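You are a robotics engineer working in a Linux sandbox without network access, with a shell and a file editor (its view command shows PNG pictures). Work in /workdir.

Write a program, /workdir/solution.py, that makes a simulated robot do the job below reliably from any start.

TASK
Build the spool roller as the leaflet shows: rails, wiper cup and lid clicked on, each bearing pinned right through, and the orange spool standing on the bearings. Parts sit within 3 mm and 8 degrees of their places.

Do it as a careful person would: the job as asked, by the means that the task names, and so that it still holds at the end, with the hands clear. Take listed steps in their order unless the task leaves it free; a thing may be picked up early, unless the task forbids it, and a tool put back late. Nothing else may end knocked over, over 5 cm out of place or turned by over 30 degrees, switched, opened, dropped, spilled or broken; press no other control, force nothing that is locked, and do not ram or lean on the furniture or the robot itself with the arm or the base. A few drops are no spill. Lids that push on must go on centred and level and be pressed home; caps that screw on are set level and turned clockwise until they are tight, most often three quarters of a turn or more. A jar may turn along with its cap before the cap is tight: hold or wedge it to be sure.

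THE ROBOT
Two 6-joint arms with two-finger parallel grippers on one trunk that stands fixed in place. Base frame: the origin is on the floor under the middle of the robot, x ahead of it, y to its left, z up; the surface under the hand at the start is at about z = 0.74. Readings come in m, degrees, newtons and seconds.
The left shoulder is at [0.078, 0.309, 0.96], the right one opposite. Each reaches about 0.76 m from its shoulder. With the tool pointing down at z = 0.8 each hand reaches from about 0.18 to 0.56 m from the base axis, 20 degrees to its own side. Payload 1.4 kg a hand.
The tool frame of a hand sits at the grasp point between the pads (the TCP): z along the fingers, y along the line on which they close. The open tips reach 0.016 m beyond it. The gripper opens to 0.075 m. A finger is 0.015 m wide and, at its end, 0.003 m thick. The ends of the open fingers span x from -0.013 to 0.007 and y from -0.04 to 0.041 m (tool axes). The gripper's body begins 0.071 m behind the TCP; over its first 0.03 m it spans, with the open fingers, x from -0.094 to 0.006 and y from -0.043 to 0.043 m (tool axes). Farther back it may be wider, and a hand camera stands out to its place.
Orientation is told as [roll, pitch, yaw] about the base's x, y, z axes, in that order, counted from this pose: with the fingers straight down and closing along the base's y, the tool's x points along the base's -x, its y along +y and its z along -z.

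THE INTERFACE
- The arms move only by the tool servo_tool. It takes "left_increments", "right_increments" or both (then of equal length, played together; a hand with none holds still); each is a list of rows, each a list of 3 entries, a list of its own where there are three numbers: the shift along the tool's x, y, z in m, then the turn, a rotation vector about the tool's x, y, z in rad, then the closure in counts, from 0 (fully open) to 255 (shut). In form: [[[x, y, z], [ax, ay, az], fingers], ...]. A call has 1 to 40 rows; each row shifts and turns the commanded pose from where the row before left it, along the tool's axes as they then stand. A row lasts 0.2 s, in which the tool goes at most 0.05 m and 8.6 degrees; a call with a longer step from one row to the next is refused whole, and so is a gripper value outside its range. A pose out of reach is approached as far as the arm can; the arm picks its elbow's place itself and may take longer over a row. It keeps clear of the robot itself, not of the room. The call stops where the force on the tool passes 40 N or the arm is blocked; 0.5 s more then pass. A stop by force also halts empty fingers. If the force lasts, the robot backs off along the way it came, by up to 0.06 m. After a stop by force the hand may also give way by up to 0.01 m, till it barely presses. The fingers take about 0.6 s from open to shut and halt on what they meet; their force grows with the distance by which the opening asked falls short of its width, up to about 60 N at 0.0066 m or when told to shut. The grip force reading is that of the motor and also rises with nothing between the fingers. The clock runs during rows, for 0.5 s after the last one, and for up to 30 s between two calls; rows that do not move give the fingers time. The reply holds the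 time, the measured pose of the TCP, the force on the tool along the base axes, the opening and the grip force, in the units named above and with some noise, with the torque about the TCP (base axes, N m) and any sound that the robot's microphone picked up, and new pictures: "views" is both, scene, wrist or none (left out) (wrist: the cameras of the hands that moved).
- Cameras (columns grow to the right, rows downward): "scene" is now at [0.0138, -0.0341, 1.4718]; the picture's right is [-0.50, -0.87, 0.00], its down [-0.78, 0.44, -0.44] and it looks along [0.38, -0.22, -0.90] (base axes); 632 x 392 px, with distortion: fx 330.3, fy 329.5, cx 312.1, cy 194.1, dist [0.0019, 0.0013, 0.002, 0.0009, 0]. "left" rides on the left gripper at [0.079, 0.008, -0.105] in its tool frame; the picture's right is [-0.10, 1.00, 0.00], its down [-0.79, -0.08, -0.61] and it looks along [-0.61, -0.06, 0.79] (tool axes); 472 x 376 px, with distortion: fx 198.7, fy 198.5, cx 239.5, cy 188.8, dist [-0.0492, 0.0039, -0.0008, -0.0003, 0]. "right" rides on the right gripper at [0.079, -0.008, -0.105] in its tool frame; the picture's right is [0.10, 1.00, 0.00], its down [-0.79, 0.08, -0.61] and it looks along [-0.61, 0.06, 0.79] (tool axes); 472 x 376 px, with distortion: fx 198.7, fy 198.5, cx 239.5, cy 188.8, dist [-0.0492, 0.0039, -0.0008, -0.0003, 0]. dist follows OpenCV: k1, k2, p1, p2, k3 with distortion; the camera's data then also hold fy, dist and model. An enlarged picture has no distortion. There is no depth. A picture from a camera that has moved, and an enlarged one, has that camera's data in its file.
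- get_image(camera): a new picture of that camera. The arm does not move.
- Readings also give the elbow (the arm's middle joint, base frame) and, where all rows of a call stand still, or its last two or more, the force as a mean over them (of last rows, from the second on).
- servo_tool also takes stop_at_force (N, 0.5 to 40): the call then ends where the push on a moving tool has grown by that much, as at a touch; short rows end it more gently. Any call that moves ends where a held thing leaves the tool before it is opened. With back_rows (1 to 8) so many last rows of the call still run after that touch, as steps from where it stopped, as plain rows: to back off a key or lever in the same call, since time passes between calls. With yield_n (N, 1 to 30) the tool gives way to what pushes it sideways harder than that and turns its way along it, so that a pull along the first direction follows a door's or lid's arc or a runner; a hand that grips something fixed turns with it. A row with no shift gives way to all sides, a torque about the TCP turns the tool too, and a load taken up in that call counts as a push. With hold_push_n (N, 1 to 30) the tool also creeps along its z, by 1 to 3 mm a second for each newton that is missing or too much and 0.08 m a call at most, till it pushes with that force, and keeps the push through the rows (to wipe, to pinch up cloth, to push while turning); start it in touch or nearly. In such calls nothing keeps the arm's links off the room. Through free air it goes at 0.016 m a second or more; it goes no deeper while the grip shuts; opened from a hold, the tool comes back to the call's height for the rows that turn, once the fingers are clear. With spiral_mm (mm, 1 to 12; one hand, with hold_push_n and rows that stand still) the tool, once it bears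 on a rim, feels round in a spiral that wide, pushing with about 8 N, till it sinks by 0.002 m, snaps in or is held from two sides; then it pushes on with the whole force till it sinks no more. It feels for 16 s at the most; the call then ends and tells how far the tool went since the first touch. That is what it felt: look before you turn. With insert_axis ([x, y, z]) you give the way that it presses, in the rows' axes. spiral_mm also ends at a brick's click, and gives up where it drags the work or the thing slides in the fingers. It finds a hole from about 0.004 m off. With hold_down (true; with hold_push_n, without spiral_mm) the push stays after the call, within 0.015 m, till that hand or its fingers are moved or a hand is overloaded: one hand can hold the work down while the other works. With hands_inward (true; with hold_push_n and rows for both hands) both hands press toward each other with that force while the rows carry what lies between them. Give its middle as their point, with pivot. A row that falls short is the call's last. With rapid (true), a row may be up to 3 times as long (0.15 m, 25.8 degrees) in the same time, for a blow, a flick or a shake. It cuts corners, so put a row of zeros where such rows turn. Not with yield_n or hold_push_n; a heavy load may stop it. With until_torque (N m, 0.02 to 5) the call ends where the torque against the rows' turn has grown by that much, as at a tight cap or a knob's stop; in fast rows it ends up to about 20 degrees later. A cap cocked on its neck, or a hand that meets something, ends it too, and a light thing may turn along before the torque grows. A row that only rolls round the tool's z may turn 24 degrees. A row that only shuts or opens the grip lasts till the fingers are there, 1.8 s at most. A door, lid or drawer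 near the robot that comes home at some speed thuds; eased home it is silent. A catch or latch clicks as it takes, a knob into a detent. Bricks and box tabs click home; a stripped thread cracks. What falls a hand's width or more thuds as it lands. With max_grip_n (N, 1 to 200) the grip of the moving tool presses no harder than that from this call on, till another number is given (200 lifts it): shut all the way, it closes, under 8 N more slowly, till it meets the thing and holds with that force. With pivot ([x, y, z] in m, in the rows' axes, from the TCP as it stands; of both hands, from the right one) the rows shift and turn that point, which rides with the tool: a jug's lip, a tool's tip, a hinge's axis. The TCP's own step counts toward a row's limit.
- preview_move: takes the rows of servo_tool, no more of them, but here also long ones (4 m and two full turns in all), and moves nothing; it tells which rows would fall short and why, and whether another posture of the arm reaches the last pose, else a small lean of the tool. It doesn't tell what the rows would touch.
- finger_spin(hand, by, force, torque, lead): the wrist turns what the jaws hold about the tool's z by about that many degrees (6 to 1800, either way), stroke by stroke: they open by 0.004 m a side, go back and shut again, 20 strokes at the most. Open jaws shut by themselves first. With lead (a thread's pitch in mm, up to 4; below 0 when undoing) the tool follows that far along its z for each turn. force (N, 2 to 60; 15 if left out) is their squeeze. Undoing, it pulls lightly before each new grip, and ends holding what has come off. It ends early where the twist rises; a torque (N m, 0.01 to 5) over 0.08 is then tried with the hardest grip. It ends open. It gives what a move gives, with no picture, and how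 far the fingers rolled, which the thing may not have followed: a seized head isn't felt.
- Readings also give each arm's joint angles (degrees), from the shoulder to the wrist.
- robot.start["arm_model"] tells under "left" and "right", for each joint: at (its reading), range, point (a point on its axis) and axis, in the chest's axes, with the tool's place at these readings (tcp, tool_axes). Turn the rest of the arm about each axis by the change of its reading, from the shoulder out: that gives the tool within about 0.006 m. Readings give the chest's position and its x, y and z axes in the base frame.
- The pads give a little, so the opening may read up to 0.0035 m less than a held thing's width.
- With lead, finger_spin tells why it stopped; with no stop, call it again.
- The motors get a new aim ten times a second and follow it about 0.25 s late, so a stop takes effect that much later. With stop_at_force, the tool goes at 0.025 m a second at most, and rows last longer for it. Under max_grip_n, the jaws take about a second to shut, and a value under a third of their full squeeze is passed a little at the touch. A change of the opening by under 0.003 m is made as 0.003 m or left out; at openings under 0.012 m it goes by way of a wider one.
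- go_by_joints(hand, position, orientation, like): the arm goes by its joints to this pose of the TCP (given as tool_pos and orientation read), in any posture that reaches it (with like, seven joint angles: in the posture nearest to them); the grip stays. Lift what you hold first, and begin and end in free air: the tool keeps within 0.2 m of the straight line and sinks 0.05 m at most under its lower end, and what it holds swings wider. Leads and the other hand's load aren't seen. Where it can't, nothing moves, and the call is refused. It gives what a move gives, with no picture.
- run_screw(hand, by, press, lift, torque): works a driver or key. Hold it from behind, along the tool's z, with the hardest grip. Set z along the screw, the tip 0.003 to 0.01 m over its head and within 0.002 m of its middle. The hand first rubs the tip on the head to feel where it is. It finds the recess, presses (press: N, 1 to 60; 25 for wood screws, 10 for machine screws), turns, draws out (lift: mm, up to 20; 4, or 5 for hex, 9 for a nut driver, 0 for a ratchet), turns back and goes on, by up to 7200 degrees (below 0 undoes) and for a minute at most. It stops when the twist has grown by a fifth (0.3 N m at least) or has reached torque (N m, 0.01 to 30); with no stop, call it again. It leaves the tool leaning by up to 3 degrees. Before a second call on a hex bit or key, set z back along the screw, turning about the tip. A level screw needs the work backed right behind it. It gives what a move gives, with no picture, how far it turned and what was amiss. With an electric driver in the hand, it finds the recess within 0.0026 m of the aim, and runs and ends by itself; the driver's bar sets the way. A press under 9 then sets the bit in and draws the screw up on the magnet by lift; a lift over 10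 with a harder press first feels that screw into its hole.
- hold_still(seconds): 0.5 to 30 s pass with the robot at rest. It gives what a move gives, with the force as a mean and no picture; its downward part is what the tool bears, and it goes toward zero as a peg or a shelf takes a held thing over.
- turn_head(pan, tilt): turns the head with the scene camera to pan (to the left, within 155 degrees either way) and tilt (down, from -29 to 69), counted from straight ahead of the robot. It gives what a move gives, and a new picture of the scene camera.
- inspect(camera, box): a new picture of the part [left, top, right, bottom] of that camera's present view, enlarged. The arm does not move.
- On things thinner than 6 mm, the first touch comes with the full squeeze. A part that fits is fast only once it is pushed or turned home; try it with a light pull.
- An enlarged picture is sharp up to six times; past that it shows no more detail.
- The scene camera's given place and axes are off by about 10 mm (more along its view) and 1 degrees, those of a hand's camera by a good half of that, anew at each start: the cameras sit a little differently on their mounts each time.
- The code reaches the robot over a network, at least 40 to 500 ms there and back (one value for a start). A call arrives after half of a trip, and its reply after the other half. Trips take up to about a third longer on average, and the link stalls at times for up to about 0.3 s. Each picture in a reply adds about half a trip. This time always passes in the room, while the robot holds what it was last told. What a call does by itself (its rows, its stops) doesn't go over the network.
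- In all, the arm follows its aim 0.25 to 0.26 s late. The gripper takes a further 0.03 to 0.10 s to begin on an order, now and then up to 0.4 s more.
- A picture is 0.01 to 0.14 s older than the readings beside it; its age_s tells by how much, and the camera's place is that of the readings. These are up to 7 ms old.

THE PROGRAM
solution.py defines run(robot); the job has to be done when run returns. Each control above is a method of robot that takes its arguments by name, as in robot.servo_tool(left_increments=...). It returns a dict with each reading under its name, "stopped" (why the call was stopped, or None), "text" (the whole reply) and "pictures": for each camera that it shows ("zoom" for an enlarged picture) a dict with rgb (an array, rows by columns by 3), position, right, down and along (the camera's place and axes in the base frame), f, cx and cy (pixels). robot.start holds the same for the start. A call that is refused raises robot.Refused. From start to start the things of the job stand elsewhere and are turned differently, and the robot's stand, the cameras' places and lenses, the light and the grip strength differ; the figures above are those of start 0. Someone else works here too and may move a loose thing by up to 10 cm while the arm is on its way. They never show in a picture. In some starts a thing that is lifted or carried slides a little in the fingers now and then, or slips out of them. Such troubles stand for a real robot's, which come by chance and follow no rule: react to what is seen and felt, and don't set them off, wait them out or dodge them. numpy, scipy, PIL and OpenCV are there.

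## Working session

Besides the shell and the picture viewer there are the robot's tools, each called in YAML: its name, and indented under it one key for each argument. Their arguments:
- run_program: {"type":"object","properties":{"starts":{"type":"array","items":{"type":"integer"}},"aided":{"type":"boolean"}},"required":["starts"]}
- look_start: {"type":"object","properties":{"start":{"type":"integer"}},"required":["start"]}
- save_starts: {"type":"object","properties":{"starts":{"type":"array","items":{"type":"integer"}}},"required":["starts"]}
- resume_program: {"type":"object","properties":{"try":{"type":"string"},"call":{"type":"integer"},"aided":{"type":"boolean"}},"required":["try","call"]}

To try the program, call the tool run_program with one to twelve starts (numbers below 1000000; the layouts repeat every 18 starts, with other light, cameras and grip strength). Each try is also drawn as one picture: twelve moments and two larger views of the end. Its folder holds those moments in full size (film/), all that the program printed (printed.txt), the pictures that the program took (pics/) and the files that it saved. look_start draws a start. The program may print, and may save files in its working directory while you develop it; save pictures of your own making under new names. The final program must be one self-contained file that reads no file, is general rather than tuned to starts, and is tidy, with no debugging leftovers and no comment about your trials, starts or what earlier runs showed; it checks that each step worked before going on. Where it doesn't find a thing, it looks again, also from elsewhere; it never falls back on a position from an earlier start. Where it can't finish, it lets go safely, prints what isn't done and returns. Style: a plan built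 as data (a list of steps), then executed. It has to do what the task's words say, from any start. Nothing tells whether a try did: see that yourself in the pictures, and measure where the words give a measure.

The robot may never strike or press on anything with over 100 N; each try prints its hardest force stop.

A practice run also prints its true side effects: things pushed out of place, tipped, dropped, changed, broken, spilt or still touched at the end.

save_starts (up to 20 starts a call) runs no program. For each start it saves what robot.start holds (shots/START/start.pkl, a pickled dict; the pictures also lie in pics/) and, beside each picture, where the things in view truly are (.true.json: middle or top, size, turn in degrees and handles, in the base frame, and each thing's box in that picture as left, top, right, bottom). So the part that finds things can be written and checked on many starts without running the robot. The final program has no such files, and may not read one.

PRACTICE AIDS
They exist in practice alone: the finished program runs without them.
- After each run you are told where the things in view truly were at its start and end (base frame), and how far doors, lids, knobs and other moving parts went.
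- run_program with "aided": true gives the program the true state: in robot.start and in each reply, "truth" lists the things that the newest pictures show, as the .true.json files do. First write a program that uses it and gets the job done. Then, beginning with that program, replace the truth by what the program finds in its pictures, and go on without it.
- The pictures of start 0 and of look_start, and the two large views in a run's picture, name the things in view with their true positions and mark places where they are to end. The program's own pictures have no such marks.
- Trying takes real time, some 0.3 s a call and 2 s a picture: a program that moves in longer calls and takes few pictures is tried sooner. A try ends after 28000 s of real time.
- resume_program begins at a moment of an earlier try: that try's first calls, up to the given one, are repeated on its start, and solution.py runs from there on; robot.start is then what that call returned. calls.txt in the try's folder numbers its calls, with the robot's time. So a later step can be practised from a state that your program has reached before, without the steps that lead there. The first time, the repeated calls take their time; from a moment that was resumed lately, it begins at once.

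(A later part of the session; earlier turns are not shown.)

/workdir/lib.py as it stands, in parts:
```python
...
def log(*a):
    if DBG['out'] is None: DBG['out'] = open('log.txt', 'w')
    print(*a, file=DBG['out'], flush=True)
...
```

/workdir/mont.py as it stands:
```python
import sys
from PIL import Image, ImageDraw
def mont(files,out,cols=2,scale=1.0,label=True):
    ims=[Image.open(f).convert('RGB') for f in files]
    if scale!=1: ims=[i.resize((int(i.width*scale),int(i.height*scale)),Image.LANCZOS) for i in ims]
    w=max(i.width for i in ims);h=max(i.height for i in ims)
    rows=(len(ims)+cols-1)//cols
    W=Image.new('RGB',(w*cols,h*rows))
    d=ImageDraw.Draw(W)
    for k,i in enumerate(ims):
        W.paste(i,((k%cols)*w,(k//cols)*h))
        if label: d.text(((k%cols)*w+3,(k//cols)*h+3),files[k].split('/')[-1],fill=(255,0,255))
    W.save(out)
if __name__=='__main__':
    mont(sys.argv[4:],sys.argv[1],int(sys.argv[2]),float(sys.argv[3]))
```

```bash
cd /workdir && cat src/p2_vision.py src/p5_survey.py src/dbg.py
```

```text
# ---------------------------------------------------------------- pictures

def camera_pose(picture):
    u, _, v = np.linalg.svd(np.array([picture["right"], picture["down"], picture["along"]]).T)
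    return pose(u @ v, picture["position"])


def picture_box(picture, direction, zoom):
    """The box of a camera's view that is centred on a direction in the camera's frame."""
    size = np.array(picture["rgb"].shape[1::-1], float)
    slope = direction[:2] / max(direction[2], 1e-3)
    slope = slope * (1 + picture["dist"][0] * min(slope @ slope, 2))
    half = size / zoom / 2
    middle = np.clip((picture["cx"], picture["cy"]) + picture["f"] * slope, half, size - half)
    return [*(middle - half).tolist(), *(middle + half).tolist()]


def sample(image, pixels):
    flat = pixels.reshape(-1, 2).astype(np.float32)
    rows = np.pad(flat, ((0, 1000 - len(flat) % 1000), (0, 0))).reshape(-1, 1000, 2)
    values = cv2.remap(image, rows[..., 0], rows[..., 1], cv2.INTER_LINEAR, borderMode=cv2.BORDER_REPLICATE)
    return values.reshape((-1,) + image.shape[2:])[:len(flat)].reshape(pixels.shape[:-1] + image.shape[2:])


def blur(image, sigma):
    return cv2.GaussianBlur(image.astype(np.float32), (0, 0), sigma)


class View:
    """A picture without distortion, and the pose T of its camera."""

    def __init__(self, picture):
        self.rgb, self.f, self.centre = picture["rgb"], picture["f"], np.array([picture["cx"], picture["cy"]])
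        self.size = np.array(self.rgb.shape[1::-1])
        self.T = camera_pose(picture)
        self.soft = blur(self.rgb, 0.7)
        r, g, b = np.moveaxis(blur(self.rgb, 1.5) + 4, 2, 0)
        self.mat = (g > 1.12 * r) & (g > 0.98 * b) & (b > 0.9 * r)
        self.tensors = {}

    @property
    def eye(self):
        return self.T[:3, 3]

    def pixels(self, points):
        local = (points - self.eye) @ self.T[:3, :3]
        return self.centre + self.f * local[..., :2] / np.maximum(local[..., 2:], 1e-3)

    def rays(self, pixels):
        slopes = (np.asarray(pixels, float) - self.centre) / self.f
        return np.concatenate([slopes, np.ones(slopes.shape[:-1] + (1,))], -1) @ self.T[:3, :3].T

    def ground(self, pixels, height=0.0):
        rays = self.rays(pixels)
        return self.eye + rays * (TABLE + height - self.eye[2]) / np.minimum(rays[..., 2:], -1e-3)

    def shows(self, points, border=4):
        pixels = self.pixels(points)
        return ((pixels > border) & (pixels < self.size - 1 - border)).all(-1)

    def tensor(self, sigma):
        """Products of the relative colour gradients, with the mat's own lines left out."""
        if sigma not in self.tensors:
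            image = blur(self.rgb, sigma)
            gy, gx = np.gradient(image, axis=(0, 1)) / (image.mean(2, keepdims=True) + 30) * 2.5 * sigma
            products = np.dstack([(gx * gx).sum(2), (gx * gy).sum(2), (gy * gy).sum(2)])
            products[ndimage.binary_erosion(self.mat, iterations=int(sigma) + 2, border_value=1)] = 0
            self.tensors[sigma] = products.astype(np.float32)
        return self.tensors[sigma]


# ---------------------------------------------------------------- the ruled mat

CELL = 0.02


def line_points(view, sigma):
    """Pixels on the middle of the mat's lines, with their normals."""
    grey = np.log(view.rgb.astype(np.float32).mean(2) + 8)
    gx, gy, xx, yy, xy = (ndimage.gaussian_filter(grey, sigma, order=order)
                          for order in ((0, 1), (1, 0), (0, 2), (2, 0), (1, 1)))
    bend = (xx + yy) / 2 - np.hypot((xx - yy) / 2, xy)
    heading = 0.5 * np.arctan2(2 * xy, xx - yy) + np.pi / 2
    normal = np.dstack([np.cos(heading), np.sin(heading)])
    step = normal * (-(gx * normal[..., 0] + gy * normal[..., 1]) / np.minimum(bend, -1e-9))[..., None]
    on_mat = ndimage.binary_erosion(ndimage.binary_closing(view.mat, iterations=2), iterations=2)
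    found = on_mat & (bend * sigma ** 2 < -0.012) & (np.abs(step) < 0.55).all(2)
    return np.argwhere(found)[:, ::-1] + step[found], normal[found]


def straight_pieces(view, pixels, normals, sigma):
    """Groups line points into straight pieces: the axis each point's line crosses (or -1), and the pieces."""
    local = np.c_[(pixels - view.centre) / view.f, np.ones(len(pixels))]
    planes = unit(np.cross(local, np.c_[-normals[:, 1], normals[:, 0], 0 * normals[:, 0]])) @ view.T[:3, :3].T
    usable = (np.abs(planes[:, :2]).min(1) < 0.25) & (unit(view.rays(pixels))[:, 2] < -0.3)
    crosses, pieces = np.full(len(pixels), -1), []
    for axis in (0, 1):
        chosen = np.nonzero(usable & (np.abs(planes[:, :2]).argmax(1) == axis))[0]
        where = tuple(np.round(pixels[chosen]).astype(int).clip(0, view.size - 1).T[::-1])
        mask = np.zeros(view.rgb.shape[:2], np.uint8)
        mask[where] = 1
        labels = cv2.connectedComponents(cv2.dilate(mask, np.ones((2, 2))))[1][where]
        for label in np.nonzero(np.bincount(labels) >= 7)[0]:
            members = chosen[labels == label]
            middle = local[members].mean(0)
            _, sizes, directions = np.linalg.svd(local[members] - middle, full_matrices=False)
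            if sizes[1] * view.f / np.sqrt(len(members)) < 0.5 * sigma:
                pieces.append((*unit(np.cross(middle, directions[0])), 1 - axis, 0.5 / (sizes[0] * view.f) + 0.003))
                crosses[members] = axis
    return crosses, np.array(pieces).reshape(-1, 5)


def locate_on_mat(view, origin, doubt):
    """The camera's pose from the mat's lines, or None. Two lines cross at the origin; the pose is
    the one within half a cell of view.T, whose height may be off by the doubt."""
    height = view.eye[2] - TABLE
    sigma = float(np.clip(0.35 * MM * view.f / (1.4 * height), 1, 2))
    pixels, normals = line_points(view, sigma)
    crosses, pieces = straight_pieces(view, pixels, normals, sigma)
    if min(np.sum(pieces[:, 3] == axis) for axis in (0, 1)) < 8:
        return None
    R, runs, noise = view.T[:3, :3], np.eye(3)[pieces[:, 3].astype(int)], pieces[:, 4]
    for scale in (0.2, 0.1, 0.05, 0.03, 0.02, 0.01, 0.005, 0.005):
        planes = pieces[:, :3] @ R.T
        errors, J = (planes * runs).sum(1), np.cross(planes, runs)
        weights = 1 / noise ** 2 / (1 + (errors / (scale + noise)) ** 2) ** 2
        R = spin(-np.linalg.solve(J.T * weights @ J + 400 * np.eye(3), J.T * weights @ errors)) @ R
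    used = crosses >= 0
    local = view.rays(pixels[used]) @ view.T[:3, :3]
    across, rays = np.eye(3)[crosses[used]], local @ R.T
    heights = height + np.linspace(-1, 1, 161) * min(0.2 * height, 3 * doubt)
    waves = np.exp(2j * np.pi * heights[:, None] * (rays * across).sum(1) / -rays[:, 2] / CELL) * unit(rays)[:, 2] ** 4
    waves = waves @ across[:, :2]
    best = np.abs(waves).sum(1).argmax()
    eye = np.r_[origin - np.angle(waves[best]) * CELL / 2 / np.pi, TABLE + heights[best]]
    eye[:2] += CELL * np.round((view.eye[:2] - eye[:2]) / CELL)
    for scale in sigma * np.array([3, 2, 1.5, 1, 0.7, 0.5, 0.4, 0.4, 0.4]):
        rays = local @ R.T
        depth = (TABLE - eye[2]) / rays[:, 2]
        line = ((eye + rays * depth[:, None] - np.r_[origin, 0]) * across).sum(1) / CELL
        slope = across - np.outer((rays * across).sum(1) / rays[:, 2], EZ)
        gain = view.f / depth / np.linalg.norm((slope @ R)[:, :2], axis=1)
        errors = (line - np.round(line)) * CELL * gain
        J = np.c_[slope, np.cross(rays * depth[:, None], slope)] * gain[:, None]
        weights = (gain * CELL > 5 * sigma) / (1 + (errors / scale) ** 2) ** 2
        normal = J.T * weights @ J + np.eye(6)
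        step = -np.linalg.solve(normal, J.T * weights @ errors)
        eye, R = eye + step[:3], spin(step[3:]) @ R
    good = np.abs(errors) < 0.6 * sigma
    log("   mat", len(pieces), "inl %.2f" % good.mean(), "sd", np.sqrt(np.diag(inv(normal))[:3]) / MM, "d", (eye - view.eye) / MM)  #D
    if good.mean() < 0.7 or np.sqrt(np.diag(inv(normal))[:3]).max() > 1.2 * MM + 0.002 * height:
        return None
    return pose(R, eye)


# ---------------------------------------------------------------- fitting shapes to edges

def visible_edges(view, bodies, others, spacing=3):
    """Points and tangents on the edges of bodies (shape and pose each) that the view shows."""
    found = []
    for k, (shape, T) in enumerate(bodies):
        eye = apply(inv(T), view.eye)
        stride = max(1, round(spacing * np.linalg.norm(eye) / view.f / (0.7 * MM)))
        points, tangents = (a[::stride] for a in shape.edges(eye))
        seen = view.shows(apply(T, points))
        seen[seen] = ~shape.hides(points[seen], eye, -0.15 * MM)
        points = apply(T, points)
        for other, place in [*bodies[:k], *bodies[k + 1:]]:
            seen[seen] = ~other.hides(apply(inv(place), points[seen]), apply(inv(place), view.eye), -0.15 * MM)
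        for other, place in others:
            seen[seen] = ~other.hides(apply(inv(place), points[seen]), apply(inv(place), view.eye), 0.4 * MM)
        found.append(np.c_[points, tangents @ T[:3, :3].T][seen])
    return np.hsplit(np.vstack(found), 2)


def edge_pixels(view, points, tangents):
    pixels = view.pixels(points)
    along = unit(view.pixels(points + 1e-4 * tangents) - pixels)
    return pixels, along[..., ::-1] * (-1, 1)


def nearest_edges(view, pixels, normals, radius):
    """For each pixel, the way along its normal to the likeliest edge, and how clear that edge is."""
    offsets = np.arange(-radius - 1.5, radius + 1.6, 0.5)
    along = normals[:, ::-1] * (1, -1)
    profile = sum(sample(view.soft, (pixels + k * along)[:, None] + offsets[:, None] * normals[:, None])
                  for k in (-1.5, 0, 1.5)) / 3
    rise = np.linalg.norm(profile[:, 4:] - profile[:, :-4], axis=2)
    peak = (rise[:, 1:-1] >= rise[:, :-2]) & (rise[:, 1:-1] > rise[:, 2:])
    contrast = peak * rise[:, 1:-1] / (profile[:, 3:-3].mean(2) + 30)
    offsets = offsets[3:-3]
    best = (np.minimum(contrast, 0.35) * np.exp(-0.5 * (offsets / (0.6 * radius)) ** 2)).argmax(1)
    rows = np.arange(len(pixels))
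    a, b, c = (rise[rows, best + k] for k in range(3))
    return (offsets[best] + 0.25 * (a - c) / np.minimum(a - 2 * b + c, -1e-6),
            np.clip((contrast[rows, best] - 0.04) / 0.12, 0, 1))


def edge_support(view, points, tangents, sigma):
    """How well the picture's edges run along the given ones, from 0 to 1 (for many poses at once)."""
    pixels, normals = edge_pixels(view, points, tangents)
    xx, xy, yy = np.moveaxis(sample(view.tensor(sigma), pixels), -1, 0)
    nx, ny = np.moveaxis(normals, -1, 0)
    across = np.maximum(xx * nx * nx + 2 * xy * nx * ny + yy * ny * ny, 0)
    strength = np.maximum(np.sqrt(across) - 1.5 * np.sqrt(np.maximum(xx + yy - across, 0)), 0)
    return (strength / (strength + 0.08) * view.shows(points, 0)).mean(-1)


@dataclass
class Fit:
    change: np.ndarray      # carries the poses that were assumed to the poses that are seen
    match: float            # the share of the edge points that lie on an edge
    count: int              # the number of edge points in view
    surprise: float         # the squared size of the change, in standard deviations


def refine(view, bodies, others, frame, doubt, x, radii):
    """Pulls the bodies onto the picture's edges, starting from the twist x in the frame."""
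    back, match, points = inv(frame), 0.0, []
    for radius in radii:
        change = frame @ twist(x) @ back
        points, tangents = visible_edges(view, [(s, change @ T) for s, T in bodies], others)
        if len(points) < 10:
            break
        pixels, normals = edge_pixels(view, points, tangents)
        offsets, clarity = nearest_edges(view, pixels, normals, radius)
        goal, local = (pixels * normals).sum(1) + offsets, apply(back @ inv(change), points)
        for scale in radius / np.array([2, 3, 4]):
            errors = (view.pixels(apply(frame @ twist(x + 1e-5 * np.eye(7, 6, -1)), local)) * normals).sum(2) - goal
            errors, J = errors[0], (errors[1:] - errors[0]).T / 1e-5
            weights = 0.4 * clarity / (1 + (errors / scale) ** 2) ** 2 / max(scale, 1) ** 2
            x = x - np.linalg.solve(J.T * weights @ J + np.diag(doubt ** -2), J.T * weights @ errors + x / doubt ** 2)
        match = float(np.mean((clarity > 0.15) * np.exp(-0.5 * (errors / 0.8) ** 2)))
    return Fit(frame @ twist(x) @ back, match, len(points), float(np.sum((x / doubt) ** 2)))


def fit(view, bodies, others, frame, doubt, seeds=4):
    """Fits bodies that move as one, and may be off by the standard deviations in doubt along and about
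    the frame's axes. Many poses are scored first, and the best are refined."""
    points, tangents = visible_edges(view, bodies, others)
    if len(points) < 10:
        return Fit(np.eye(4), 0.0, len(points), 0.0)
    some = slice(None, None, 1 + len(points) // 120)
    points, tangents = apply(inv(frame), points[some]), tangents[some] @ frame[:3, :3]
    random = np.random.default_rng(0)
    guesses, width = np.zeros((1, 6)), 1.3
    unmoved = view.pixels(apply(frame, points))
    for _ in range(3):
        x = np.vstack([guesses, guesses[random.integers(len(guesses), size=900)]
                       + width * doubt * random.normal(size=(900, 6))])
        places = frame @ twist(x)
        placed = apply(places, points)
        pixels = view.pixels(placed)
        sigma = int(np.clip(np.median(np.abs(pixels - unmoved)) * width / 6, 1, 4))
        score = edge_support(view, placed, tangents @ np.swapaxes(places[:, :3, :3], 1, 2), sigma)
        score -= 0.003 * ((x / doubt) ** 2).sum(1)
        kept = []
        for k in np.argsort(-score)[:200]:
            if len(kept) < 2 * seeds and all(np.abs(pixels[k] - pixels[j]).mean() > 1.2 * sigma for j in kept):
                kept.append(k)
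        guesses, width = x[kept], width / 2.8
    fits = [refine(view, bodies, others, frame, doubt, x, (4, 3)) for x in [np.zeros(6), *guesses[:seeds]]]
    best = max(fits, key=lambda f: f.match - 0.003 * f.surprise)
    best = refine(view, bodies, others, frame, doubt, untwist(inv(frame) @ best.change @ frame), (3, 2, 2))
    show_fit(view, bodies, others, frame, best)  #D
    return best


# ---------------------------------------------------------------- finding the parts

def largest_patch(mask):
    labels, count = ndimage.label(mask)
    return labels == np.bincount(labels[mask], minlength=2).argmax() if count else mask


def mat_bounds(view):
    """The mat's least and greatest x and y."""
    patch = largest_patch(ndimage.binary_opening(view.mat, iterations=int(view.f / 300) + 1))
    if patch.sum() < 500:
        raise Trouble("the mat is not in view")
    points = view.ground(np.argwhere(patch)[:, ::-1])[:, :2]
    return np.percentile(points, (0.5, 99.5), axis=0)


def bench_view(robot, pan):
    """The head camera's whole picture, and a sharp one of the mat, pieced together from enlarged ones."""
    whole = robot.turn_head(pan=pan, tilt=55)["pictures"]["scene"]
    overview = View(whole)
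    xs, ys = (mat_bounds(overview) + [(-0.07, -0.1), (0.01, 0.17)]).T
    corners = overview.pixels(np.array(list(product(xs, ys, (TABLE, TABLE + 0.06)))))
    low, high = corners.min(0).clip(0), np.minimum(corners.max(0), overview.size)
    zoom = min(6, 1250 / overview.f)
    tile = overview.size / zoom
    size, centre = tuple(((high - low) * zoom).astype(int)), (overview.centre - low) * zoom
    rgb = np.zeros(size[::-1] + (3,), np.uint8)
    counts = np.ceil((high - low) / (tile - 8)).astype(int)
    for corner in product(*map(np.linspace, low - 4, high + 4 - tile, counts)):
        corner = np.clip(corner, 0, overview.size - tile)
        piece = robot.inspect(camera="scene", box=[*corner.tolist(), *(corner + tile).tolist()])["pictures"]["zoom"]
        (left, top), (right, bottom) = corner.astype(int), (corner + tile).astype(int)
        gain = whole["rgb"][top:bottom, left:right].mean((0, 1)) / piece["rgb"].mean((0, 1))
        scale = overview.f * zoom / piece["f"]
        placing = np.c_[scale * np.eye(2), centre - scale * np.array([piece["cx"], piece["cy"]])]
        cv2.warpAffine((piece["rgb"] * gain).clip(0, 255).astype(np.uint8), placing, size, rgb,
                       cv2.INTER_LINEAR, cv2.BORDER_TRANSPARENT)
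    return overview, View(dict(whole, rgb=rgb, f=overview.f * zoom, cx=centre[0], cy=centre[1]))


def find_leaflet(view, bounds):
    guess = pose(p=(bounds[1, 0], bounds[:, 1].mean(), TABLE))
    shape = leaflet_shape()
    fits = [fit(view, [(shape, T)], [], T, spread((20, 30, 0.1), (0.1, 0.1, 6)))
            for T in (guess @ shift(y=y) for y in (-120, -40, 40, 120))]
    best = int(np.argmax([f.match for f in fits]))
    log("  leaflet", [round(f.match, 2) for f in fits])  #D
    return shape, fits[best].change @ guess @ shift(y=(-120, -40, 40, 120)[best])


TINTS = {"mat": (-0.29, -0.12), "grey": (0, -0.03), "wood": (0.26, -0.32), "yellow": (0.11, -0.68),
         "orange": (0.56, -0.66), "blue": (-0.6, 0.16), "green": (-0.28, -0.52)}


def colour_masks(view):
    """Sorts the pixels by the logarithms of red and blue over green."""
    logs = np.log(blur(view.rgb, 1) + 6)
    nearest = np.argmin([np.linalg.norm(logs[..., ::2] - logs[..., 1:2] - t, axis=2) for t in TINTS.values()], 0)
    masks = {name: nearest == k for k, name in enumerate(TINTS)}
    shade = logs[..., 1] - np.median(logs[..., 1][view.mat] if view.mat.any() else logs[..., 1])
    return dict(masks, pale=masks["grey"] & (shade > -0.05), dark=~view.mat & (shade < -0.25) | (shade < -0.9))


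def filled(view, hulls, corner, size):
    """The pixels that convex hulls cover in a window of the view."""
    mask = np.zeros(tuple(size)[::-1], np.uint8)
    for hull in hulls:
        pixels = (view.pixels(hull) - corner).clip(-5000, 5000)
        cv2.fillConvexPoly(mask, cv2.convexHull(np.round(4 * pixels).astype(np.int32)), 1, shift=2)
    return mask


def silhouette(view, bodies):
    return filled(view, [apply(T, hull) for shape, T in bodies for hull in shape.hulls], (0, 0), view.size)


def stamp(view, mask, kind, T, lit_above):
    """How well a kind's silhouette fits the mask near a pose, and the pose where it fits best."""
    middle = apply(T, kind.centre)
    scale = view.f / np.linalg.norm(middle - view.eye)
    hulls = [points[points[:, 2] > TABLE + lit_above * MM] for points in (apply(T, h) for h in kind.shape.hulls)]
    outline = view.pixels(np.vstack(hulls))
    corner = np.floor(outline.min(0) - 4 * MM * scale).astype(int)
    size = np.ceil(outline.max(0) + 4 * MM * scale).astype(int) - corner
    reach = int(0.4 * kind.size * scale)
    window = cv2.warpAffine(mask, np.c_[np.eye(2), reach - corner], tuple((size + 2 * reach).tolist()))
    scores = cv2.matchTemplate(window, filled(view, hulls, corner, size), cv2.TM_CCOEFF_NORMED)
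    _, score, _, where = cv2.minMaxLoc(scores)
    return score, moved(T, view.ground(view.pixels(middle) + where - reach, middle[2] - TABLE) - middle)


def explained(view, body):
    """The share of the picture's edges within a body's silhouette that are the body's own."""
    near = np.zeros(view.size[::-1], np.uint8)
    near[tuple(np.round(view.pixels(visible_edges(view, [body], [], 1)[0])).astype(int).T[::-1])] = 1
    inside = cv2.erode(silhouette(view, [body]), np.ones((3, 3))) > 0
    strength = (np.sqrt(view.tensor(1)[inside][:, ::2].sum(1)) - 0.12).clip(0, 0.3)
    return (strength @ cv2.dilate(near, np.ones((4, 4)))[inside] + 1) / (strength.sum() + 1)


@dataclass
class Find:
    score: float
    part: Part
    holders: list


def examine(view, masks, kind, pixel, others):
    """The ways in which the patch around a pixel could be a part of the given kind."""
    finds = []
    for rest in kind.rests:
        resting = kind.resting(rest)
        foot = view.ground(pixel, apply(resting, kind.centre)[2]) * (1, 1, 0) + TABLE * EZ
        score, T = max((stamp(view, masks[kind.colour], kind, moved(turn(EZ, yaw) @ resting, foot), rest.lit_above)
                        for yaw in rest.yaws), key=lambda found: found[0])
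        holders = [(rest.holder, T @ inv(resting))] if rest.holder else []
        around = silhouette(view, holders) > silhouette(view, [(kind.shape, T)])
        if score > 0.4 and masks["dark"][around].sum() >= 0.25 * around.sum():
            finds.append(Find(score - 0.15 * (not rest.steady), Part(kind, T), holders))
            if holders:
                break
    finds = [find for find in finds if find.score > max(f.score for f in finds) - 0.2]
    for find in finds:
        found = fit(view, [find.part.body], others + find.holders, pose(p=find.part.middle),
                    spread((2.5, 2.5, 0.2), (0.2, 0.2, 6)), seeds=2)
        find.part.pose = found.change @ find.part.pose
        log("    ", kind.name, find.part.middle / MM, "stamp %.2f match %.2f expl %.2f" % (find.score, found.match, explained(view, find.part.body) if found.count >= 20 else 0))  #D
        find.holders = [(shape, found.change @ T) for shape, T in find.holders]
        find.score = (find.score + 2 * found.match + explained(view, find.part.body)) / 4 if found.count >= 20 else 0
    return finds


def find_parts(view, wanted, known, bounds, ruled_out):
    """Finds as many as it can of the wanted kinds within the bounds, apart from the known bodies and
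    from the points that are ruled out."""
    wanted, known, masks, finds = list(wanted), list(known), colour_masks(view), []
    scale = view.f / (view.eye[2] - TABLE) / 1.3
    brush = cv2.getStructuringElement(cv2.MORPH_ELLIPSE, (2 * round(1.3 * MM * scale) + 1,) * 2)
    for group in ([BASE], [RAIL], [SPOOL], [CUP, LID], [PLUG], [PIN, BEARING]):
        colour = group[0].colour
        while any(kind in wanted for kind in group):
            free = masks[colour] > cv2.dilate(silhouette(view, known), brush)
            masks[colour] = cv2.morphologyEx(free.astype(np.uint8), cv2.MORPH_OPEN, brush)
            _, _, sizes, pixels = cv2.connectedComponentsWithStats(masks[colour])
            readings = []
            for area, pixel in zip(sizes[1:, 4], pixels[1:]):
                point = view.ground(pixel, 10 * MM)
                breadth = np.sqrt(area) * np.linalg.norm(point - view.eye) / view.f
                if ((bounds[0] < point[:2]) & (point[:2] < bounds[1])).all():
                    options = [find for kind in group if kind in wanted and 0.2 < breadth / kind.size < 1.6
                               for find in examine(view, masks, kind, pixel, known)]
                    readings += sorted(options, key=lambda find: -find.score)[:1]
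            before = len(finds)
            for find in sorted(readings, key=lambda find: -find.score):
                taken = ruled_out + [other.part.middle for other in finds]
                apart = all(np.linalg.norm(find.part.middle - point) > 14 * MM for point in taken)
                if find.score > 0.55 and find.part.kind in wanted and apart:
                    wanted.remove(find.part.kind)
                    known.append(find.part.body)
                    finds.append(find)
            if len(finds) == before:
                break
    return finds


import pickle, os, time
np.set_printoptions(precision=2, suppress=True, linewidth=200)
DBG = dict(out=None, n=0, views=[], moves=[], calls=0, tag='', t=0, fits=0, truth=None, strains=[])
def log(*a):
    if DBG['out'] is None: DBG['out'] = open('log.txt', 'w')
    print(*a, file=DBG['out'], flush=True)
def log_reply(arm, reply):
    DBG['t'] = reply['time_s']; DBG['last'] = {k: v for k, v in reply.items() if k != 'pictures'}
    DBG['moves'].append((arm.side, arm.aim.copy(), arm.q.copy(), reply[arm.side + '_ft_force'], arm.gap, DBG['tag']))
    extra = [l for l in reply['text'].split('\n') if l and not l.startswith(('left_', 'right_', 'left joints', 'right joints', 'chest', 'head', 'time_s', 'truth', 'stops so far'))]
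    if extra or reply['stopped']: log('   !!', reply['time_s'], reply['stopped'], extra)
def keep_view(view, arm, reply):
    DBG['n'] += 1; view.n = DBG['n']; DBG['fits'] = 0
    if reply.get('truth'): DBG['truth'] = reply['truth']
    os.makedirs('v', exist_ok=True)
    side = getattr(arm, 'side', 'head')
    pickle.dump(dict(picture=reply['pictures']['zoom'], T=view.T.copy(), side=side, tag=DBG['tag'], tool=getattr(arm, 'pose', None), gap=getattr(arm, 'gap', None), truth=reply.get('truth')), open('v/%03d.pkl' % view.n, 'wb'))
    log('  view', view.n, side, DBG['tag'], 't', DBG['t'], 'call', DBG['calls'])
def overlay(view, bodies, others, im=None, colour=(0, 0, 255)):
    im = view.rgb[..., ::-1].copy() if im is None else im
    for a in view.pixels(visible_edges(view, bodies, others, 5)[0]): cv2.circle(im, tuple(np.round(a * 16).astype(int)), 8, colour, -1, cv2.LINE_AA, 4)
    return im
def show_fit(view, bodies, others, frame, best):
    log('   fit match %.2f n %d surprise %.1f' % (best.match, best.count, best.surprise), untwist(inv(frame) @ best.change @ frame) / spread(1, 1))
    if not hasattr(view, 'n'): return
    view.drawn = overlay(view, [(s, best.change @ T) for s, T in bodies], others, getattr(view, 'drawn', None), [(0, 0, 255), (255, 0, 255), (0, 255, 255)][DBG['fits'] % 3])
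    DBG['fits'] += 1
    cv2.imwrite('v/%03d.png' % view.n, view.drawn)
def save_view(view): cv2.imwrite('v/%03d.png' % view.n, getattr(view, 'drawn', view.rgb[..., ::-1]))
class Counted:
    def __init__(s, robot): s.robot = robot; s.start = robot.start; s.Refused = robot.Refused
    def __getattr__(s, name):
        if name in ('robot',) or name.startswith('__'): raise AttributeError(name)
        f = getattr(s.robot, name)
        def call(**kw):
            DBG['calls'] += 1
            return f(**kw)
        return call
    def __getstate__(s): return {}
def checkpoint(job, name):
    DBG['tag'] = name; log('==', name, 't', DBG['t'], 'call', DBG['calls'])
def keep_head(view):
    DBG['n'] += 1; os.makedirs('v', exist_ok=True); cv2.imwrite('v/%03d_head.png' % DBG['n'], view.rgb[..., ::-1]); log('  head view', DBG['n'])
```

```bash
cd /workdir && ls runs | tail -8; cat dev/seg.py dev/lg.sh; ls dev; grep -n "^==\|TROUBLE" runs/031*243*/log.txt | head -40
```

```text
030_start216
030_start221
030_start226
031_start234
031_start238
031_start239
031_start243
031_start244
import sys,re
# seg.py run  start-regex  end-regex [nth]
L=open('/workdir/runs/%s/log.txt'%sys.argv[1]).read().split('\n'); n=int(sys.argv[4]) if len(sys.argv)>4 else 0
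a=[i for i,l in enumerate(L) if re.search(sys.argv[2],l)][n]; b=next((i for i in range(a+1,len(L)) if re.search(sys.argv[3],L[i])),len(L))
for l in L[a:b+1]:
    if not re.match(r'   mat|   learn|     |   way|   cell',l): print(re.sub(r' +',' ',l)[:130])
#!/bin/bash
grep -v "^   mat\|^   cell\|^   learn\|^     \|   settle\|   way\|  view\|   feed\|   fit \|  found\|   press \|head view\|heard: snap" "$@"
data.py
data1.py
dims.py
eng.py
ex.py
feeds.py
found_0.pkl
found_1.pkl
found_10.pkl
found_11.pkl
found_2.pkl
found_3.pkl
found_4.pkl
found_5.pkl
found_6.pkl
found_7.pkl
found_8.pkl
found_9.pkl
lg.sh
lint.py
meas.py
mos.py
plot.py
r.py
r_body.py
r_pin.py
seg.py
t_diag.py
t_diag2.py
t_find.py
t_misc.py
t_pinch.py
t_plan.py
vis.py
x1.py
1:== left rail t 0 call 0
163:TROUBLE left rail the rail is not where it was
164:== left rail t 98.4 call 34
311:== right rail t 165.2 call 73
354:== far left bearing t 219.8 call 102
391:== near left bearing t 270.9 call 128
435:== far right bearing t 313.2 call 159
478:== near right bearing t 356.3 call 188
514:== far left pin t 391.8 call 212
568:== near left pin t 456.5 call 248
626:== far right pin t 519.4 call 289
757:== near right pin t 715.3 call 390
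863:== wiper cup t 848.8 call 463
914:== felt plug t 943.4 call 500
958:== wiper lid t 985.4 call 531
1009:== spool t 1051.5 call 569
```

```bash
cd /workdir && python3 dev/seg.py 031_start243 "== far left bearing" "== far left pin"
```

```text
== far left bearing t 219.8 call 102
 plan left cost 0.4 [411.56 189.18 758. ] stop None
 view 20 left far left bearing t 241.7 call 107
 fit match 0.83 n 188 surprise 0.2 [ 0.35 0.26 -0.04 -0.14 0. 0.39]
 pick look bearing match 0.83 [ 0.35 0.26 -0.04]
 settle [ 0.54 -1.49 0.45]
 settle [-0.12 -1.03 0.57]
 settle [-1.57 -0.39 -0.75]
 settle [-1.77 -0.09 -1.26]
 settle [-0.47 0.21 -0.56]
 gripped gap 8.6 tilt 0
 view 21 left far left bearing t 256.6 call 116
 fit match 0.92 n 641 surprise 0.0 [-0.02 -0.19 0. -0. -0. -0.17]
 settle [ 0.86 -1.36 1.1 ]
 settle [-0.68 -0.52 -2.31]
 view 22 left far left bearing t 260.8 call 120
 fit match 0.93 n 842 surprise 1.9 [-0.15 0.06 0.63 -0.15 -0.13 0.12]
 feed left 25.6 [-0.29 -0.01 -0. ] strain 3.4 stalls 0 rot [ 0.36 0.24 -0.02]
 feed left 24.9 [-0.15 -0.13 -0. ] strain 5.0 stalls 1 rot [ 0.3 0.15 -0.13]
 feed left 23.7 [ 0. -0.65 -0. ] strain 4.8 stalls 0 rot [-0.21 -0.52 -0.12]
 feed left 22.3 [-0.35 -0.44 -0. ] strain 5.8 stalls 0 rot [-0.2 -0.23 0.08]
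 feed left 19.6 [-0.08 -0.12 -0. ] strain 5.7 stalls 0 rot [0.2 0.25 0.09]
 feed left 15.7 [-0.24 -0.03 -0. ] strain 4.2 stalls 0 rot [0.1 0.06 0.1 ]
 insert far left bearing True left 15.7 clicks 0
 view 23 left far left bearing t 270.9 call 128
 fit match 0.92 n 869 surprise 0.0 [ 0.12 -0.04 0. -0. -0. 0.01]
 fit match 0.79 n 151 surprise 1.0 [ 0.75 -0.01 0.03 -0.43 0.01 -1.65]
 seated? far left bearing match 0.79 [ 0.75 -0.02 0.03]
== near left bearing t 270.9 call 128
 plan left cost 0.1 [348.17 189.14 757.99] stop None
 view 24 left near left bearing t 279.0 call 131
 fit match 0.81 n 184 surprise 0.1 [-0.05 0.22 -0.03 -0.1 0. 0.33]
 pick look bearing match 0.81 [-0.05 0.22 -0.03]
 settle [-0.79 0.36 1.18]
 settle [ 0.15 -0.17 -0.03]
 gripped gap 8.6 tilt 0
 view 25 left near left bearing t 291.3 call 137
 fit match 0.86 n 539 surprise 0.0 [ 0.04 -0.06 -0. 0. -0. 0.03]
 settle [-0.03 -1.41 7.11]
 settle [-0.35 -1.64 6.61]
 held up [ 3.74 3.8 -15.47]
 view 26 left near left bearing t 295.2 call 141
 fit match 0.89 n 873 surprise 1.0 [ 0.11 -0.29 -0.44 0.02 -0.14 0.05]
 feed left 35.9 [-0.07 -1.16 -0. ] strain 18.6 stalls 0 rot [-0.3 0. -0.09]
 feed left 36.6 [-3.32 0.84 -0. ] strain 2.2 stalls 0 rot [ 0.14 0.61 -0.03]
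 feed left 39.1 [-0.52 -0.32 -0. ] strain 4.6 stalls 0 rot [0.02 0.12 0.02]
 feed left 38.0 [ 0.09 -0.96 -0. ] strain 5.9 stalls 0 rot [-0.18 -0.06 -0.02]
 feed left 38.0 [ 0.09 -0.96 -0. ] strain 6.2 stalls 0 rot [-0.18 -0.06 -0.02]
 feed left 37.4 [ 0.04 -0.86 -0. ] strain 6.0 stalls 0 rot [-0.18 -0.06 -0. ]
 feed left 36.7 [-0.06 0.13 0. ] strain 5.6 stalls 0 rot [ 0.12 -0.08 0.08]
 feed left 35.5 [ 0.28 -0.05 0. ] strain 6.8 stalls 0 rot [ 0.01 -0.27 0.1 ]
 feed left 33.0 [-0.33 0.33 -0. ] strain 6.6 stalls 0 rot [ 0.12 -0.08 0.02]
 feed left 29.8 [-0.52 0.24 -0. ] strain 5.9 stalls 0 rot [0.12 0.02 0.05]
 feed left 28.8 [ 0.52 -0.48 0. ] strain 7.5 stalls 0 rot [-0.09 -0.26 0.01]
 feed left 25.9 [0.06 0.16 0. ] strain 7.0 stalls 0 rot [ 0.02 -0.27 -0.05]
 feed left 22.2 [-0.85 0.01 -0. ] strain 5.7 stalls 0 rot [ 0.03 0.13 -0.07]
 feed left 19.3 [-0.9 0.3 -0. ] strain 5.1 stalls 0 rot [ 0.24 0.32 -0.04]
 feed left 17.1 [-0.55 0.1 -0. ] strain 5.4 stalls 0 rot [ 0.24 0.32 -0.07]
 feed left 13.9 [-0.96 0.32 -0. ] strain 4.5 stalls 0 rot [ 0.04 0.23 -0.09]
 insert near left bearing True left 13.9 clicks 0
 view 27 left near left bearing t 313.2 call 159
 fit match 0.84 n 995 surprise 0.0 [-0.05 0.01 -0. 0. -0. 0.1 ]
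 fit match 0.78 n 77 surprise 0.8 [-0.95 0.66 -0.64 0.17 -0. -0.02]
 seated? near left bearing match 0.78 [-0.95 0.66 -0.64]
== far right bearing t 313.2 call 159
 plan left cost 0.7 [475.4 189.25 757.99] stop None
 view 28 left far right bearing t 318.3 call 162
 fit match 0.87 n 182 surprise 0.1 [-0.08 0.18 -0.03 -0.08 -0. -0.73]
 pick look bearing match 0.87 [-0.08 0.18 -0.03]
 settle [0.56 0.04 1.12]
 settle [-0.86 0.45 -0.13]
 gripped gap 8.6 tilt 5
 view 29 left far right bearing t 329.7 call 168
 fit match 0.85 n 664 surprise 0.0 [-0.29 -0.03 0. 0. 0. -0.12]
 settle [-1.46 0.86 9.68]
 held up [ 4.42 -2.05 -16.63]
 settle [-0.86 0.91 9.61]
 view 30 left far right bearing t 332.6 call 171
 fit match 0.83 n 715 surprise 1.5 [-0.22 0.59 -0.06 0.17 -0.08 0.13]
 feed left 38.5 [-1.16 0.2 -0. ] strain 19.7 stalls 0 rot [ 0.25 0.15 -0.34]
 feed left 39.1 [-1.24 -0.04 -0. ] strain 2.1 stalls 0 rot [ 0.17 0.07 -0.07]
 feed left 38.8 [-1.37 -0.18 -0. ] strain 1.9 stalls 0 rot [ 0.17 0.17 -0.16]
 feed left 38.8 [-0.97 -0.22 -0. ] strain 3.8 stalls 1 rot [ 0.17 0.07 -0.06]
 feed left 36.4 [-0.91 -1.08 -0. ] strain 2.7 stalls 0 rot [-0.02 0.17 -0.03]
 feed left 34.2 [-0.73 -0.99 -0. ] strain 3.0 stalls 0 rot [-0.02 0.08 0. ]
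 feed left 30.7 [-1.63 -0.62 -0. ] strain 3.2 stalls 0 rot [-0.02 0.18 -0.09]
 feed left 30.8 [-0.42 -1.27 -0. ] strain 5.1 stalls 1 rot [-0.12 -0.02 -0.13]
 feed left 24.7 [-0.35 -0.56 -0. ] strain 3.0 stalls 0 rot [-0.11 0.09 -0.23]
 feed left 24.5 [-0.37 -0.54 -0. ] strain 4.5 stalls 1 rot [-0.11 0.09 -0.21]
 feed left 22.9 [ 1.68 -0.38 0. ] strain 4.4 stalls 0 rot [ 0.06 -0.32 0.17]
 feed left 20.8 [ 0.65 -0.21 0. ] strain 4.8 stalls 0 rot [-0.03 -0.22 0.13]
 feed left 18.8 [-0.97 -0.06 -0. ] strain 5.6 stalls 0 rot [-0.12 0.08 0.11]
 feed left 18.4 [-0.99 -0.05 -0. ] strain 7.7 stalls 1 rot [-0.12 0.08 0.08]
 feed left 14.7 [-2.23 0.54 -0. ] strain 7.4 stalls 0 rot [ 0.1 0.48 -0.14]
 insert far right bearing True left 14.7 clicks 0
 view 31 left far right bearing t 356.3 call 188
 fit match 0.87 n 846 surprise 0.0 [-0.04 0.01 0. 0. 0. 0.12]
 fit match 0.88 n 103 surprise 1.2 [ 1.05 0.58 0.5 0.19 0. -1.35]
 seated? far right bearing match 0.88 [1.05 0.58 0.5 ]
== near right bearing t 356.3 call 188
 plan left cost 0.4 [541.73 189.11 758. ] stop None
 view 32 left near right bearing t 361.8 call 191
 fit match 0.77 n 169 surprise 0.6 [-1.78 0.15 -0.03 -0.07 0. 1.72]
 pick look bearing match 0.77 [-1.78 0.15 -0.03]
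 settle [-1.76 -0.88 0.82]
 settle [-1.58 -0.38 0.41]
 settle [-0.42 0.53 0.44]
 gripped gap 8.6 tilt 10
 view 33 left near right bearing t 374.2 call 198
 fit match 0.78 n 657 surprise 0.0 [ 0.34 0.19 -0. -0. -0. 0.07]
 settle [ 0.44 -2.7 -0.69]
 settle [-1.48 -0.52 -3.12]
 view 34 left near right bearing t 378.0 call 202
 fit match 0.73 n 993 surprise 0.3 [ 0.23 -0.21 -0.02 -0.05 -0.07 -0.02]
 feed left 26.2 [-0.61 0.6 -0. ] strain 3.7 stalls 0 rot [ 0.43 0.41 -0.2 ]
 feed left 24.1 [-0.45 0.37 -0. ] strain 2.5 stalls 0 rot [0.23 0.13 0.03]
 feed left 23.9 [-0.11 0.26 0. ] strain 4.1 stalls 1 rot [0.03 0.14 0.01]
 feed left 21.3 [0.18 0.14 0. ] strain 3.3 stalls 0 rot [-0.07 0.14 0. ]
 feed left 20.3 [0.37 0.02 0. ] strain 4.5 stalls 0 rot [-0.06 0.14 -0.04]
 feed left 16.3 [0.47 0.58 0. ] strain 4.0 stalls 0 rot [-0.08 -0.15 -0.01]
 feed left 16.2 [0.56 0.18 0. ] strain 5.1 stalls 1 rot [-0.18 -0.15 0. ]
 feed left 14.2 [0.44 0.08 0. ] strain 4.9 stalls 0 rot [-0.28 -0.25 0.15]
 insert near right bearing True left 14.2 clicks 0
 view 35 left near right bearing t 391.8 call 212
 fit match 0.79 n 1092 surprise 0.0 [-0.08 -0.07 -0. 0. -0. -0.04]
 fit match 0.88 n 221 surprise 0.4 [ 0.22 -0.58 0.05 -1.01 -0. -0.31]
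 seated? near right bearing match 0.88 [ 0.22 -0.58 0.05]
== far left pin t 391.8 call 212
```

```bash
cd /workdir && R=runs/031_start243/v; python3 mont.py /tmp/m.png 3 1.3 $R/021.png $R/025.png $R/029.png $R/022.png $R/026.png $R/030.png
```

```text
(no output)
```

View /tmp/m.png

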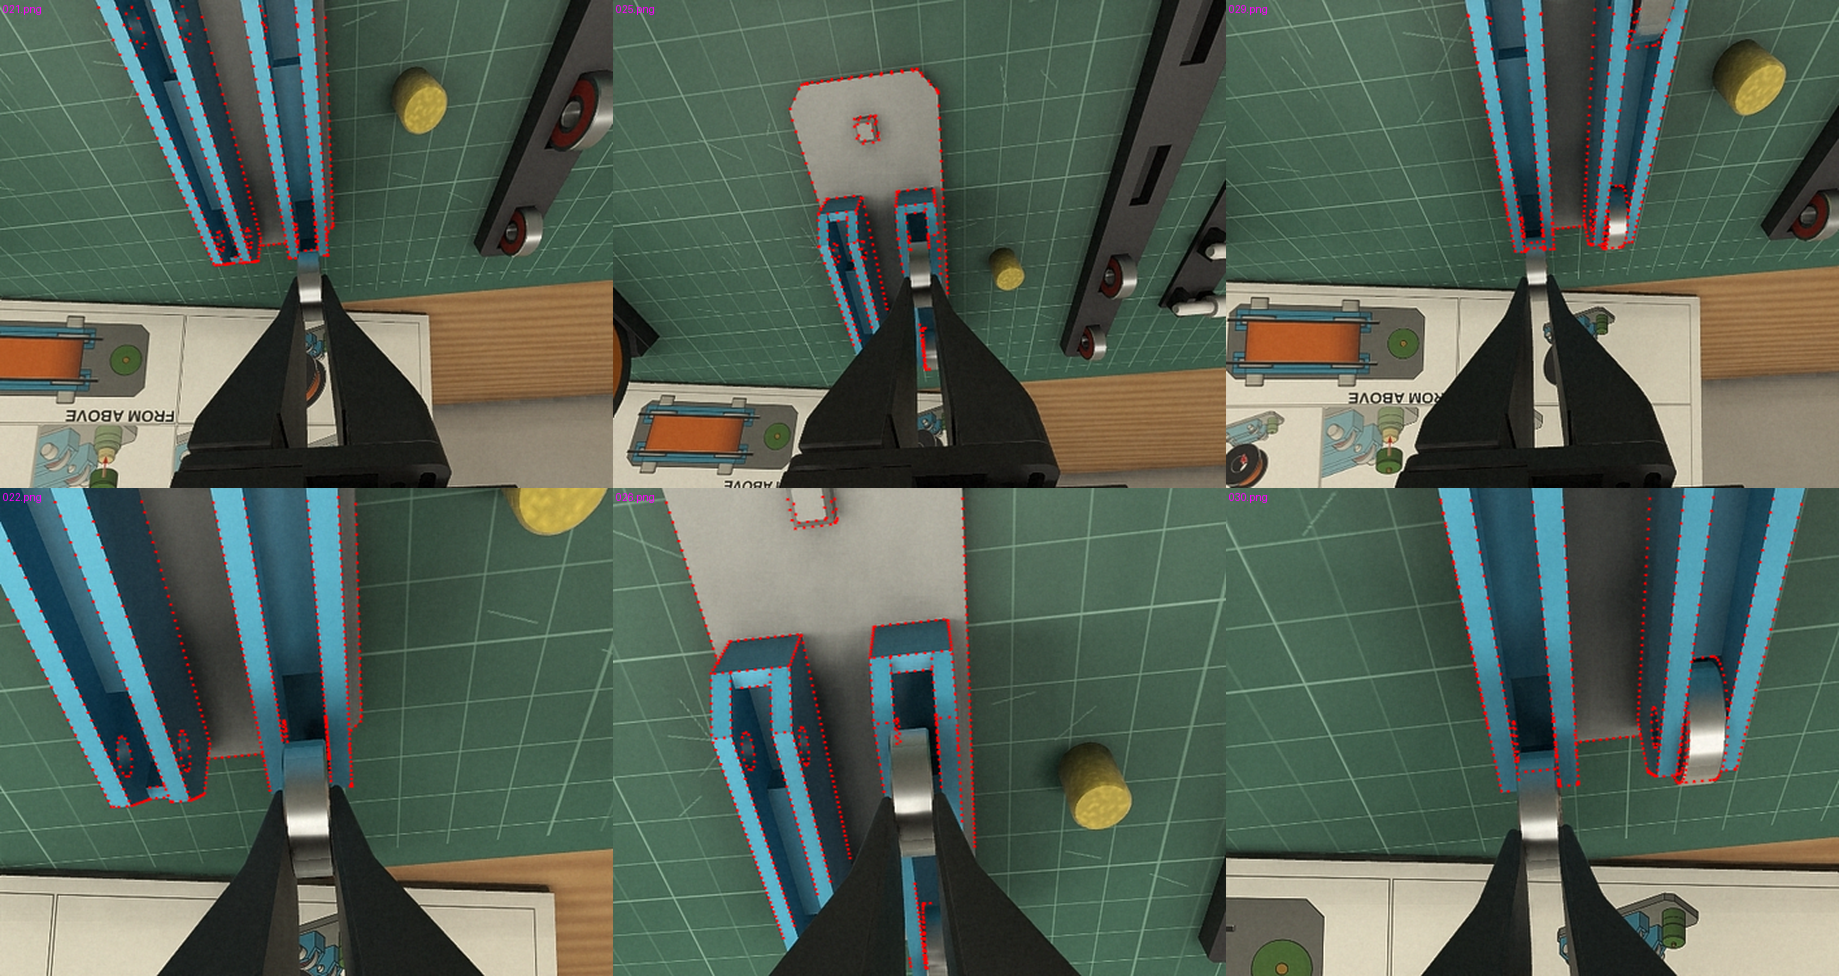

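```bash
cd /workdir && cat dev/feeds.py; python3 - <<'E'
import re,glob
for f in sorted(glob.glob('runs/031*/log.txt')):
    cur=[];tag=''
    for l in open(f):
        if l.startswith('=='): tag=l[3:].split(' t ')[0]
        m=re.match(r'   feed left ([-\d.]+) .* strain ([\d.]+) stalls (\d)',l)
        if m: cur.append('%s/%d%s'%(m[1],float(m[2]),'*'*int(m[3])))
        if l.startswith('  insert'):
            if 'pin' in tag or 'spool' in tag or 'plug' in tag: print(f[14:17],tag[:14],' '.join(cur[-12:]))
            cur=[]
E
```

```text
import sys,re,glob
for f in sys.argv[1:]:
    tr=[]; side=''
    for l in open(f+'/log.txt'):
        m=re.match(r'  view \d+ (\w)',l)
        if m: side=m.group(1)
        m=re.match(r'   feed left (\S+) \[(.*?)\]',l)
        if m:
            v=list(map(float,m.group(2).split())); k=min(range(3),key=lambda i:abs(v[i])); tr.append((float(m.group(1)),v))
        m=re.match(r'  insert (.*) (True|False)',l)
        if m:
            idx=(0,2) if 'pin' in m.group(1) else (0,1)
            print(f[-3:],side,m.group(1).split()[-1][:4],m.group(2)[0],' '.join('%.1f(%.1f,%.1f)'%(a,v[idx[0]],v[idx[1]]) for a,v in tr)); tr=[]
234 far left pin 26.5/2 25.7/3 26.0/3 26.1/5 26.0/6 24.1/6 22.0/4 21.7/6* 16.7/4 15.5/5 14.4/6 13.8/7*
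234 near left pin 26.7/2 23.8/2 23.8/4* 23.8/6 23.6/7 23.1/9* 22.7/9** 18.1/6 16.9/7 14.8/6 14.3/8* 14.1/9**
234 near left pin 24.6/2 26.0/4 25.3/3 23.5/4 23.4/7* 23.0/7** 21.7/7 21.4/9* 20.4/11** 16.5/10 15.9/11* 12.3/11
234 far right pin 27.2/2 24.5/2 24.5/3 24.8/3 24.0/2 23.8/2 21.8/3 20.2/3 19.8/5* 15.1/3 14.7/5* 10.8/3
234 near right pin 28.7/3 28.6/2 28.5/2 28.3/2 28.2/3 26.1/2 23.7/3 21.8/4 20.8/5 17.6/5 14.8/4 13.2/5
234 felt plug 17.3/2 16.8/4* 14.7/3 14.5/5* 11.4/5 9.8/6 9.0/8* 3.3/5
234 spool 16.8/2 15.1/2 13.8/2 10.5/2 8.9/2 8.2/3* 5.5/3 4.3/4 0.3/2
238 far left pin 25.8/2 25.9/3 25.7/2 26.1/4 25.8/4 25.2/5 22.8/5 21.1/5 19.2/6 15.8/5 15.2/7* 14.6/9**
238 near left pin 27.8/2 28.1/2 24.5/1 24.5/2 24.5/2 23.3/1 21.6/2 18.9/2 16.9/2 15.2/3 12.1/3
238 far right pin 27.0/1 26.6/1 26.4/1 26.6/2 25.9/1 23.0/1 21.6/2 19.3/1 16.5/1 15.3/2 13.4/2
238 near right pin 28.2/2 28.6/2 29.2/4 27.8/4 28.0/6 26.0/3 23.5/2 23.4/5* 21.1/4 19.4/5 15.2/4 13.2/4
238 felt plug 19.8/2 15.4/2 14.4/1 10.1/2 9.0/1 7.0/0 6.7/1* 3.6/1
238 spool 9.9/18 2.4/3 0.6/3
238 spool 4.4/16 4.9/2 0.9/3
239 far left pin 26.6/3 25.8/3 25.5/3 26.4/3 24.4/4 22.1/4 21.6/6* 20.9/8** 19.4/9 16.0/8 14.4/9 14.1/11*
239 near left pin 26.3/1 26.0/1 24.9/0 23.8/2 23.4/4* 22.3/4 21.8/6* 21.6/7** 21.0/9*** 15.4/6 15.0/8* 14.2/10**
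239 far right pin 25.7/1 25.7/1 26.1/1 25.4/2 25.9/3 24.8/4 22.2/4 20.5/4 20.3/7* 15.1/4 14.8/6* 10.4/3
239 near right pin 27.8/1 27.3/1 25.5/2 24.0/2 20.9/2 18.8/2 16.7/3 14.9/3 14.4/5* 14.3/6**
239 felt plug 21.6/2 20.4/0 19.4/0 19.6/0 17.9/1 15.6/1 12.9/1 10.1/1 9.4/2* 4.0/0
239 spool 17.4/2 17.2/2 15.8/3 15.5/2 15.5/3 12.3/2 10.2/2 9.7/4* 3.8/2 -0.2/1
243 far left pin 25.5/1 23.1/1 22.0/2 20.6/3 16.4/2 15.1/3 14.7/5* 14.5/6**
243 near left pin 25.8/1 25.4/1 25.4/2 24.7/1 23.4/1 21.4/1 18.5/1 16.7/2 14.6/2 13.4/3
243 far right pin 21.6/6* 21.3/8** 21.0/10*** 20.5/12**** 22.9/1 21.8/2 21.8/4* 21.5/5** 20.5/7*** 15.9/5 15.3/7* 14.6/8**
243 near right pin 24.1/3 27.7/8 26.2/7 26.8/7 25.8/7 24.6/8 21.1/7 18.2/7 18.0/9* 15.8/8 15.4/10* 12.4/10
243 felt plug 19.6/2 20.2/2 19.1/4 19.4/4 18.7/6 16.5/5 14.5/5 13.0/6 10.0/5 7.8/6 6.0/6 2.8/6
243 spool 12.0/17 6.5/2 1.4/4 0.5/2
244 far left pin 25.1/3 24.7/4 24.0/3 23.6/3 21.8/4 19.2/4 15.3/3 15.1/5* 12.5/5
244 near left pin 26.6/2 26.9/2 26.3/2 23.3/1 22.5/3* 20.1/2 19.5/3* 16.6/3 16.1/5* 14.8/6 14.5/8* 14.3/10**
244 far right pin 28.1/3 27.5/4 27.3/5 26.8/5 24.2/4 22.2/4 21.1/5 20.1/6* 19.3/8** 14.7/7 13.3/8
```

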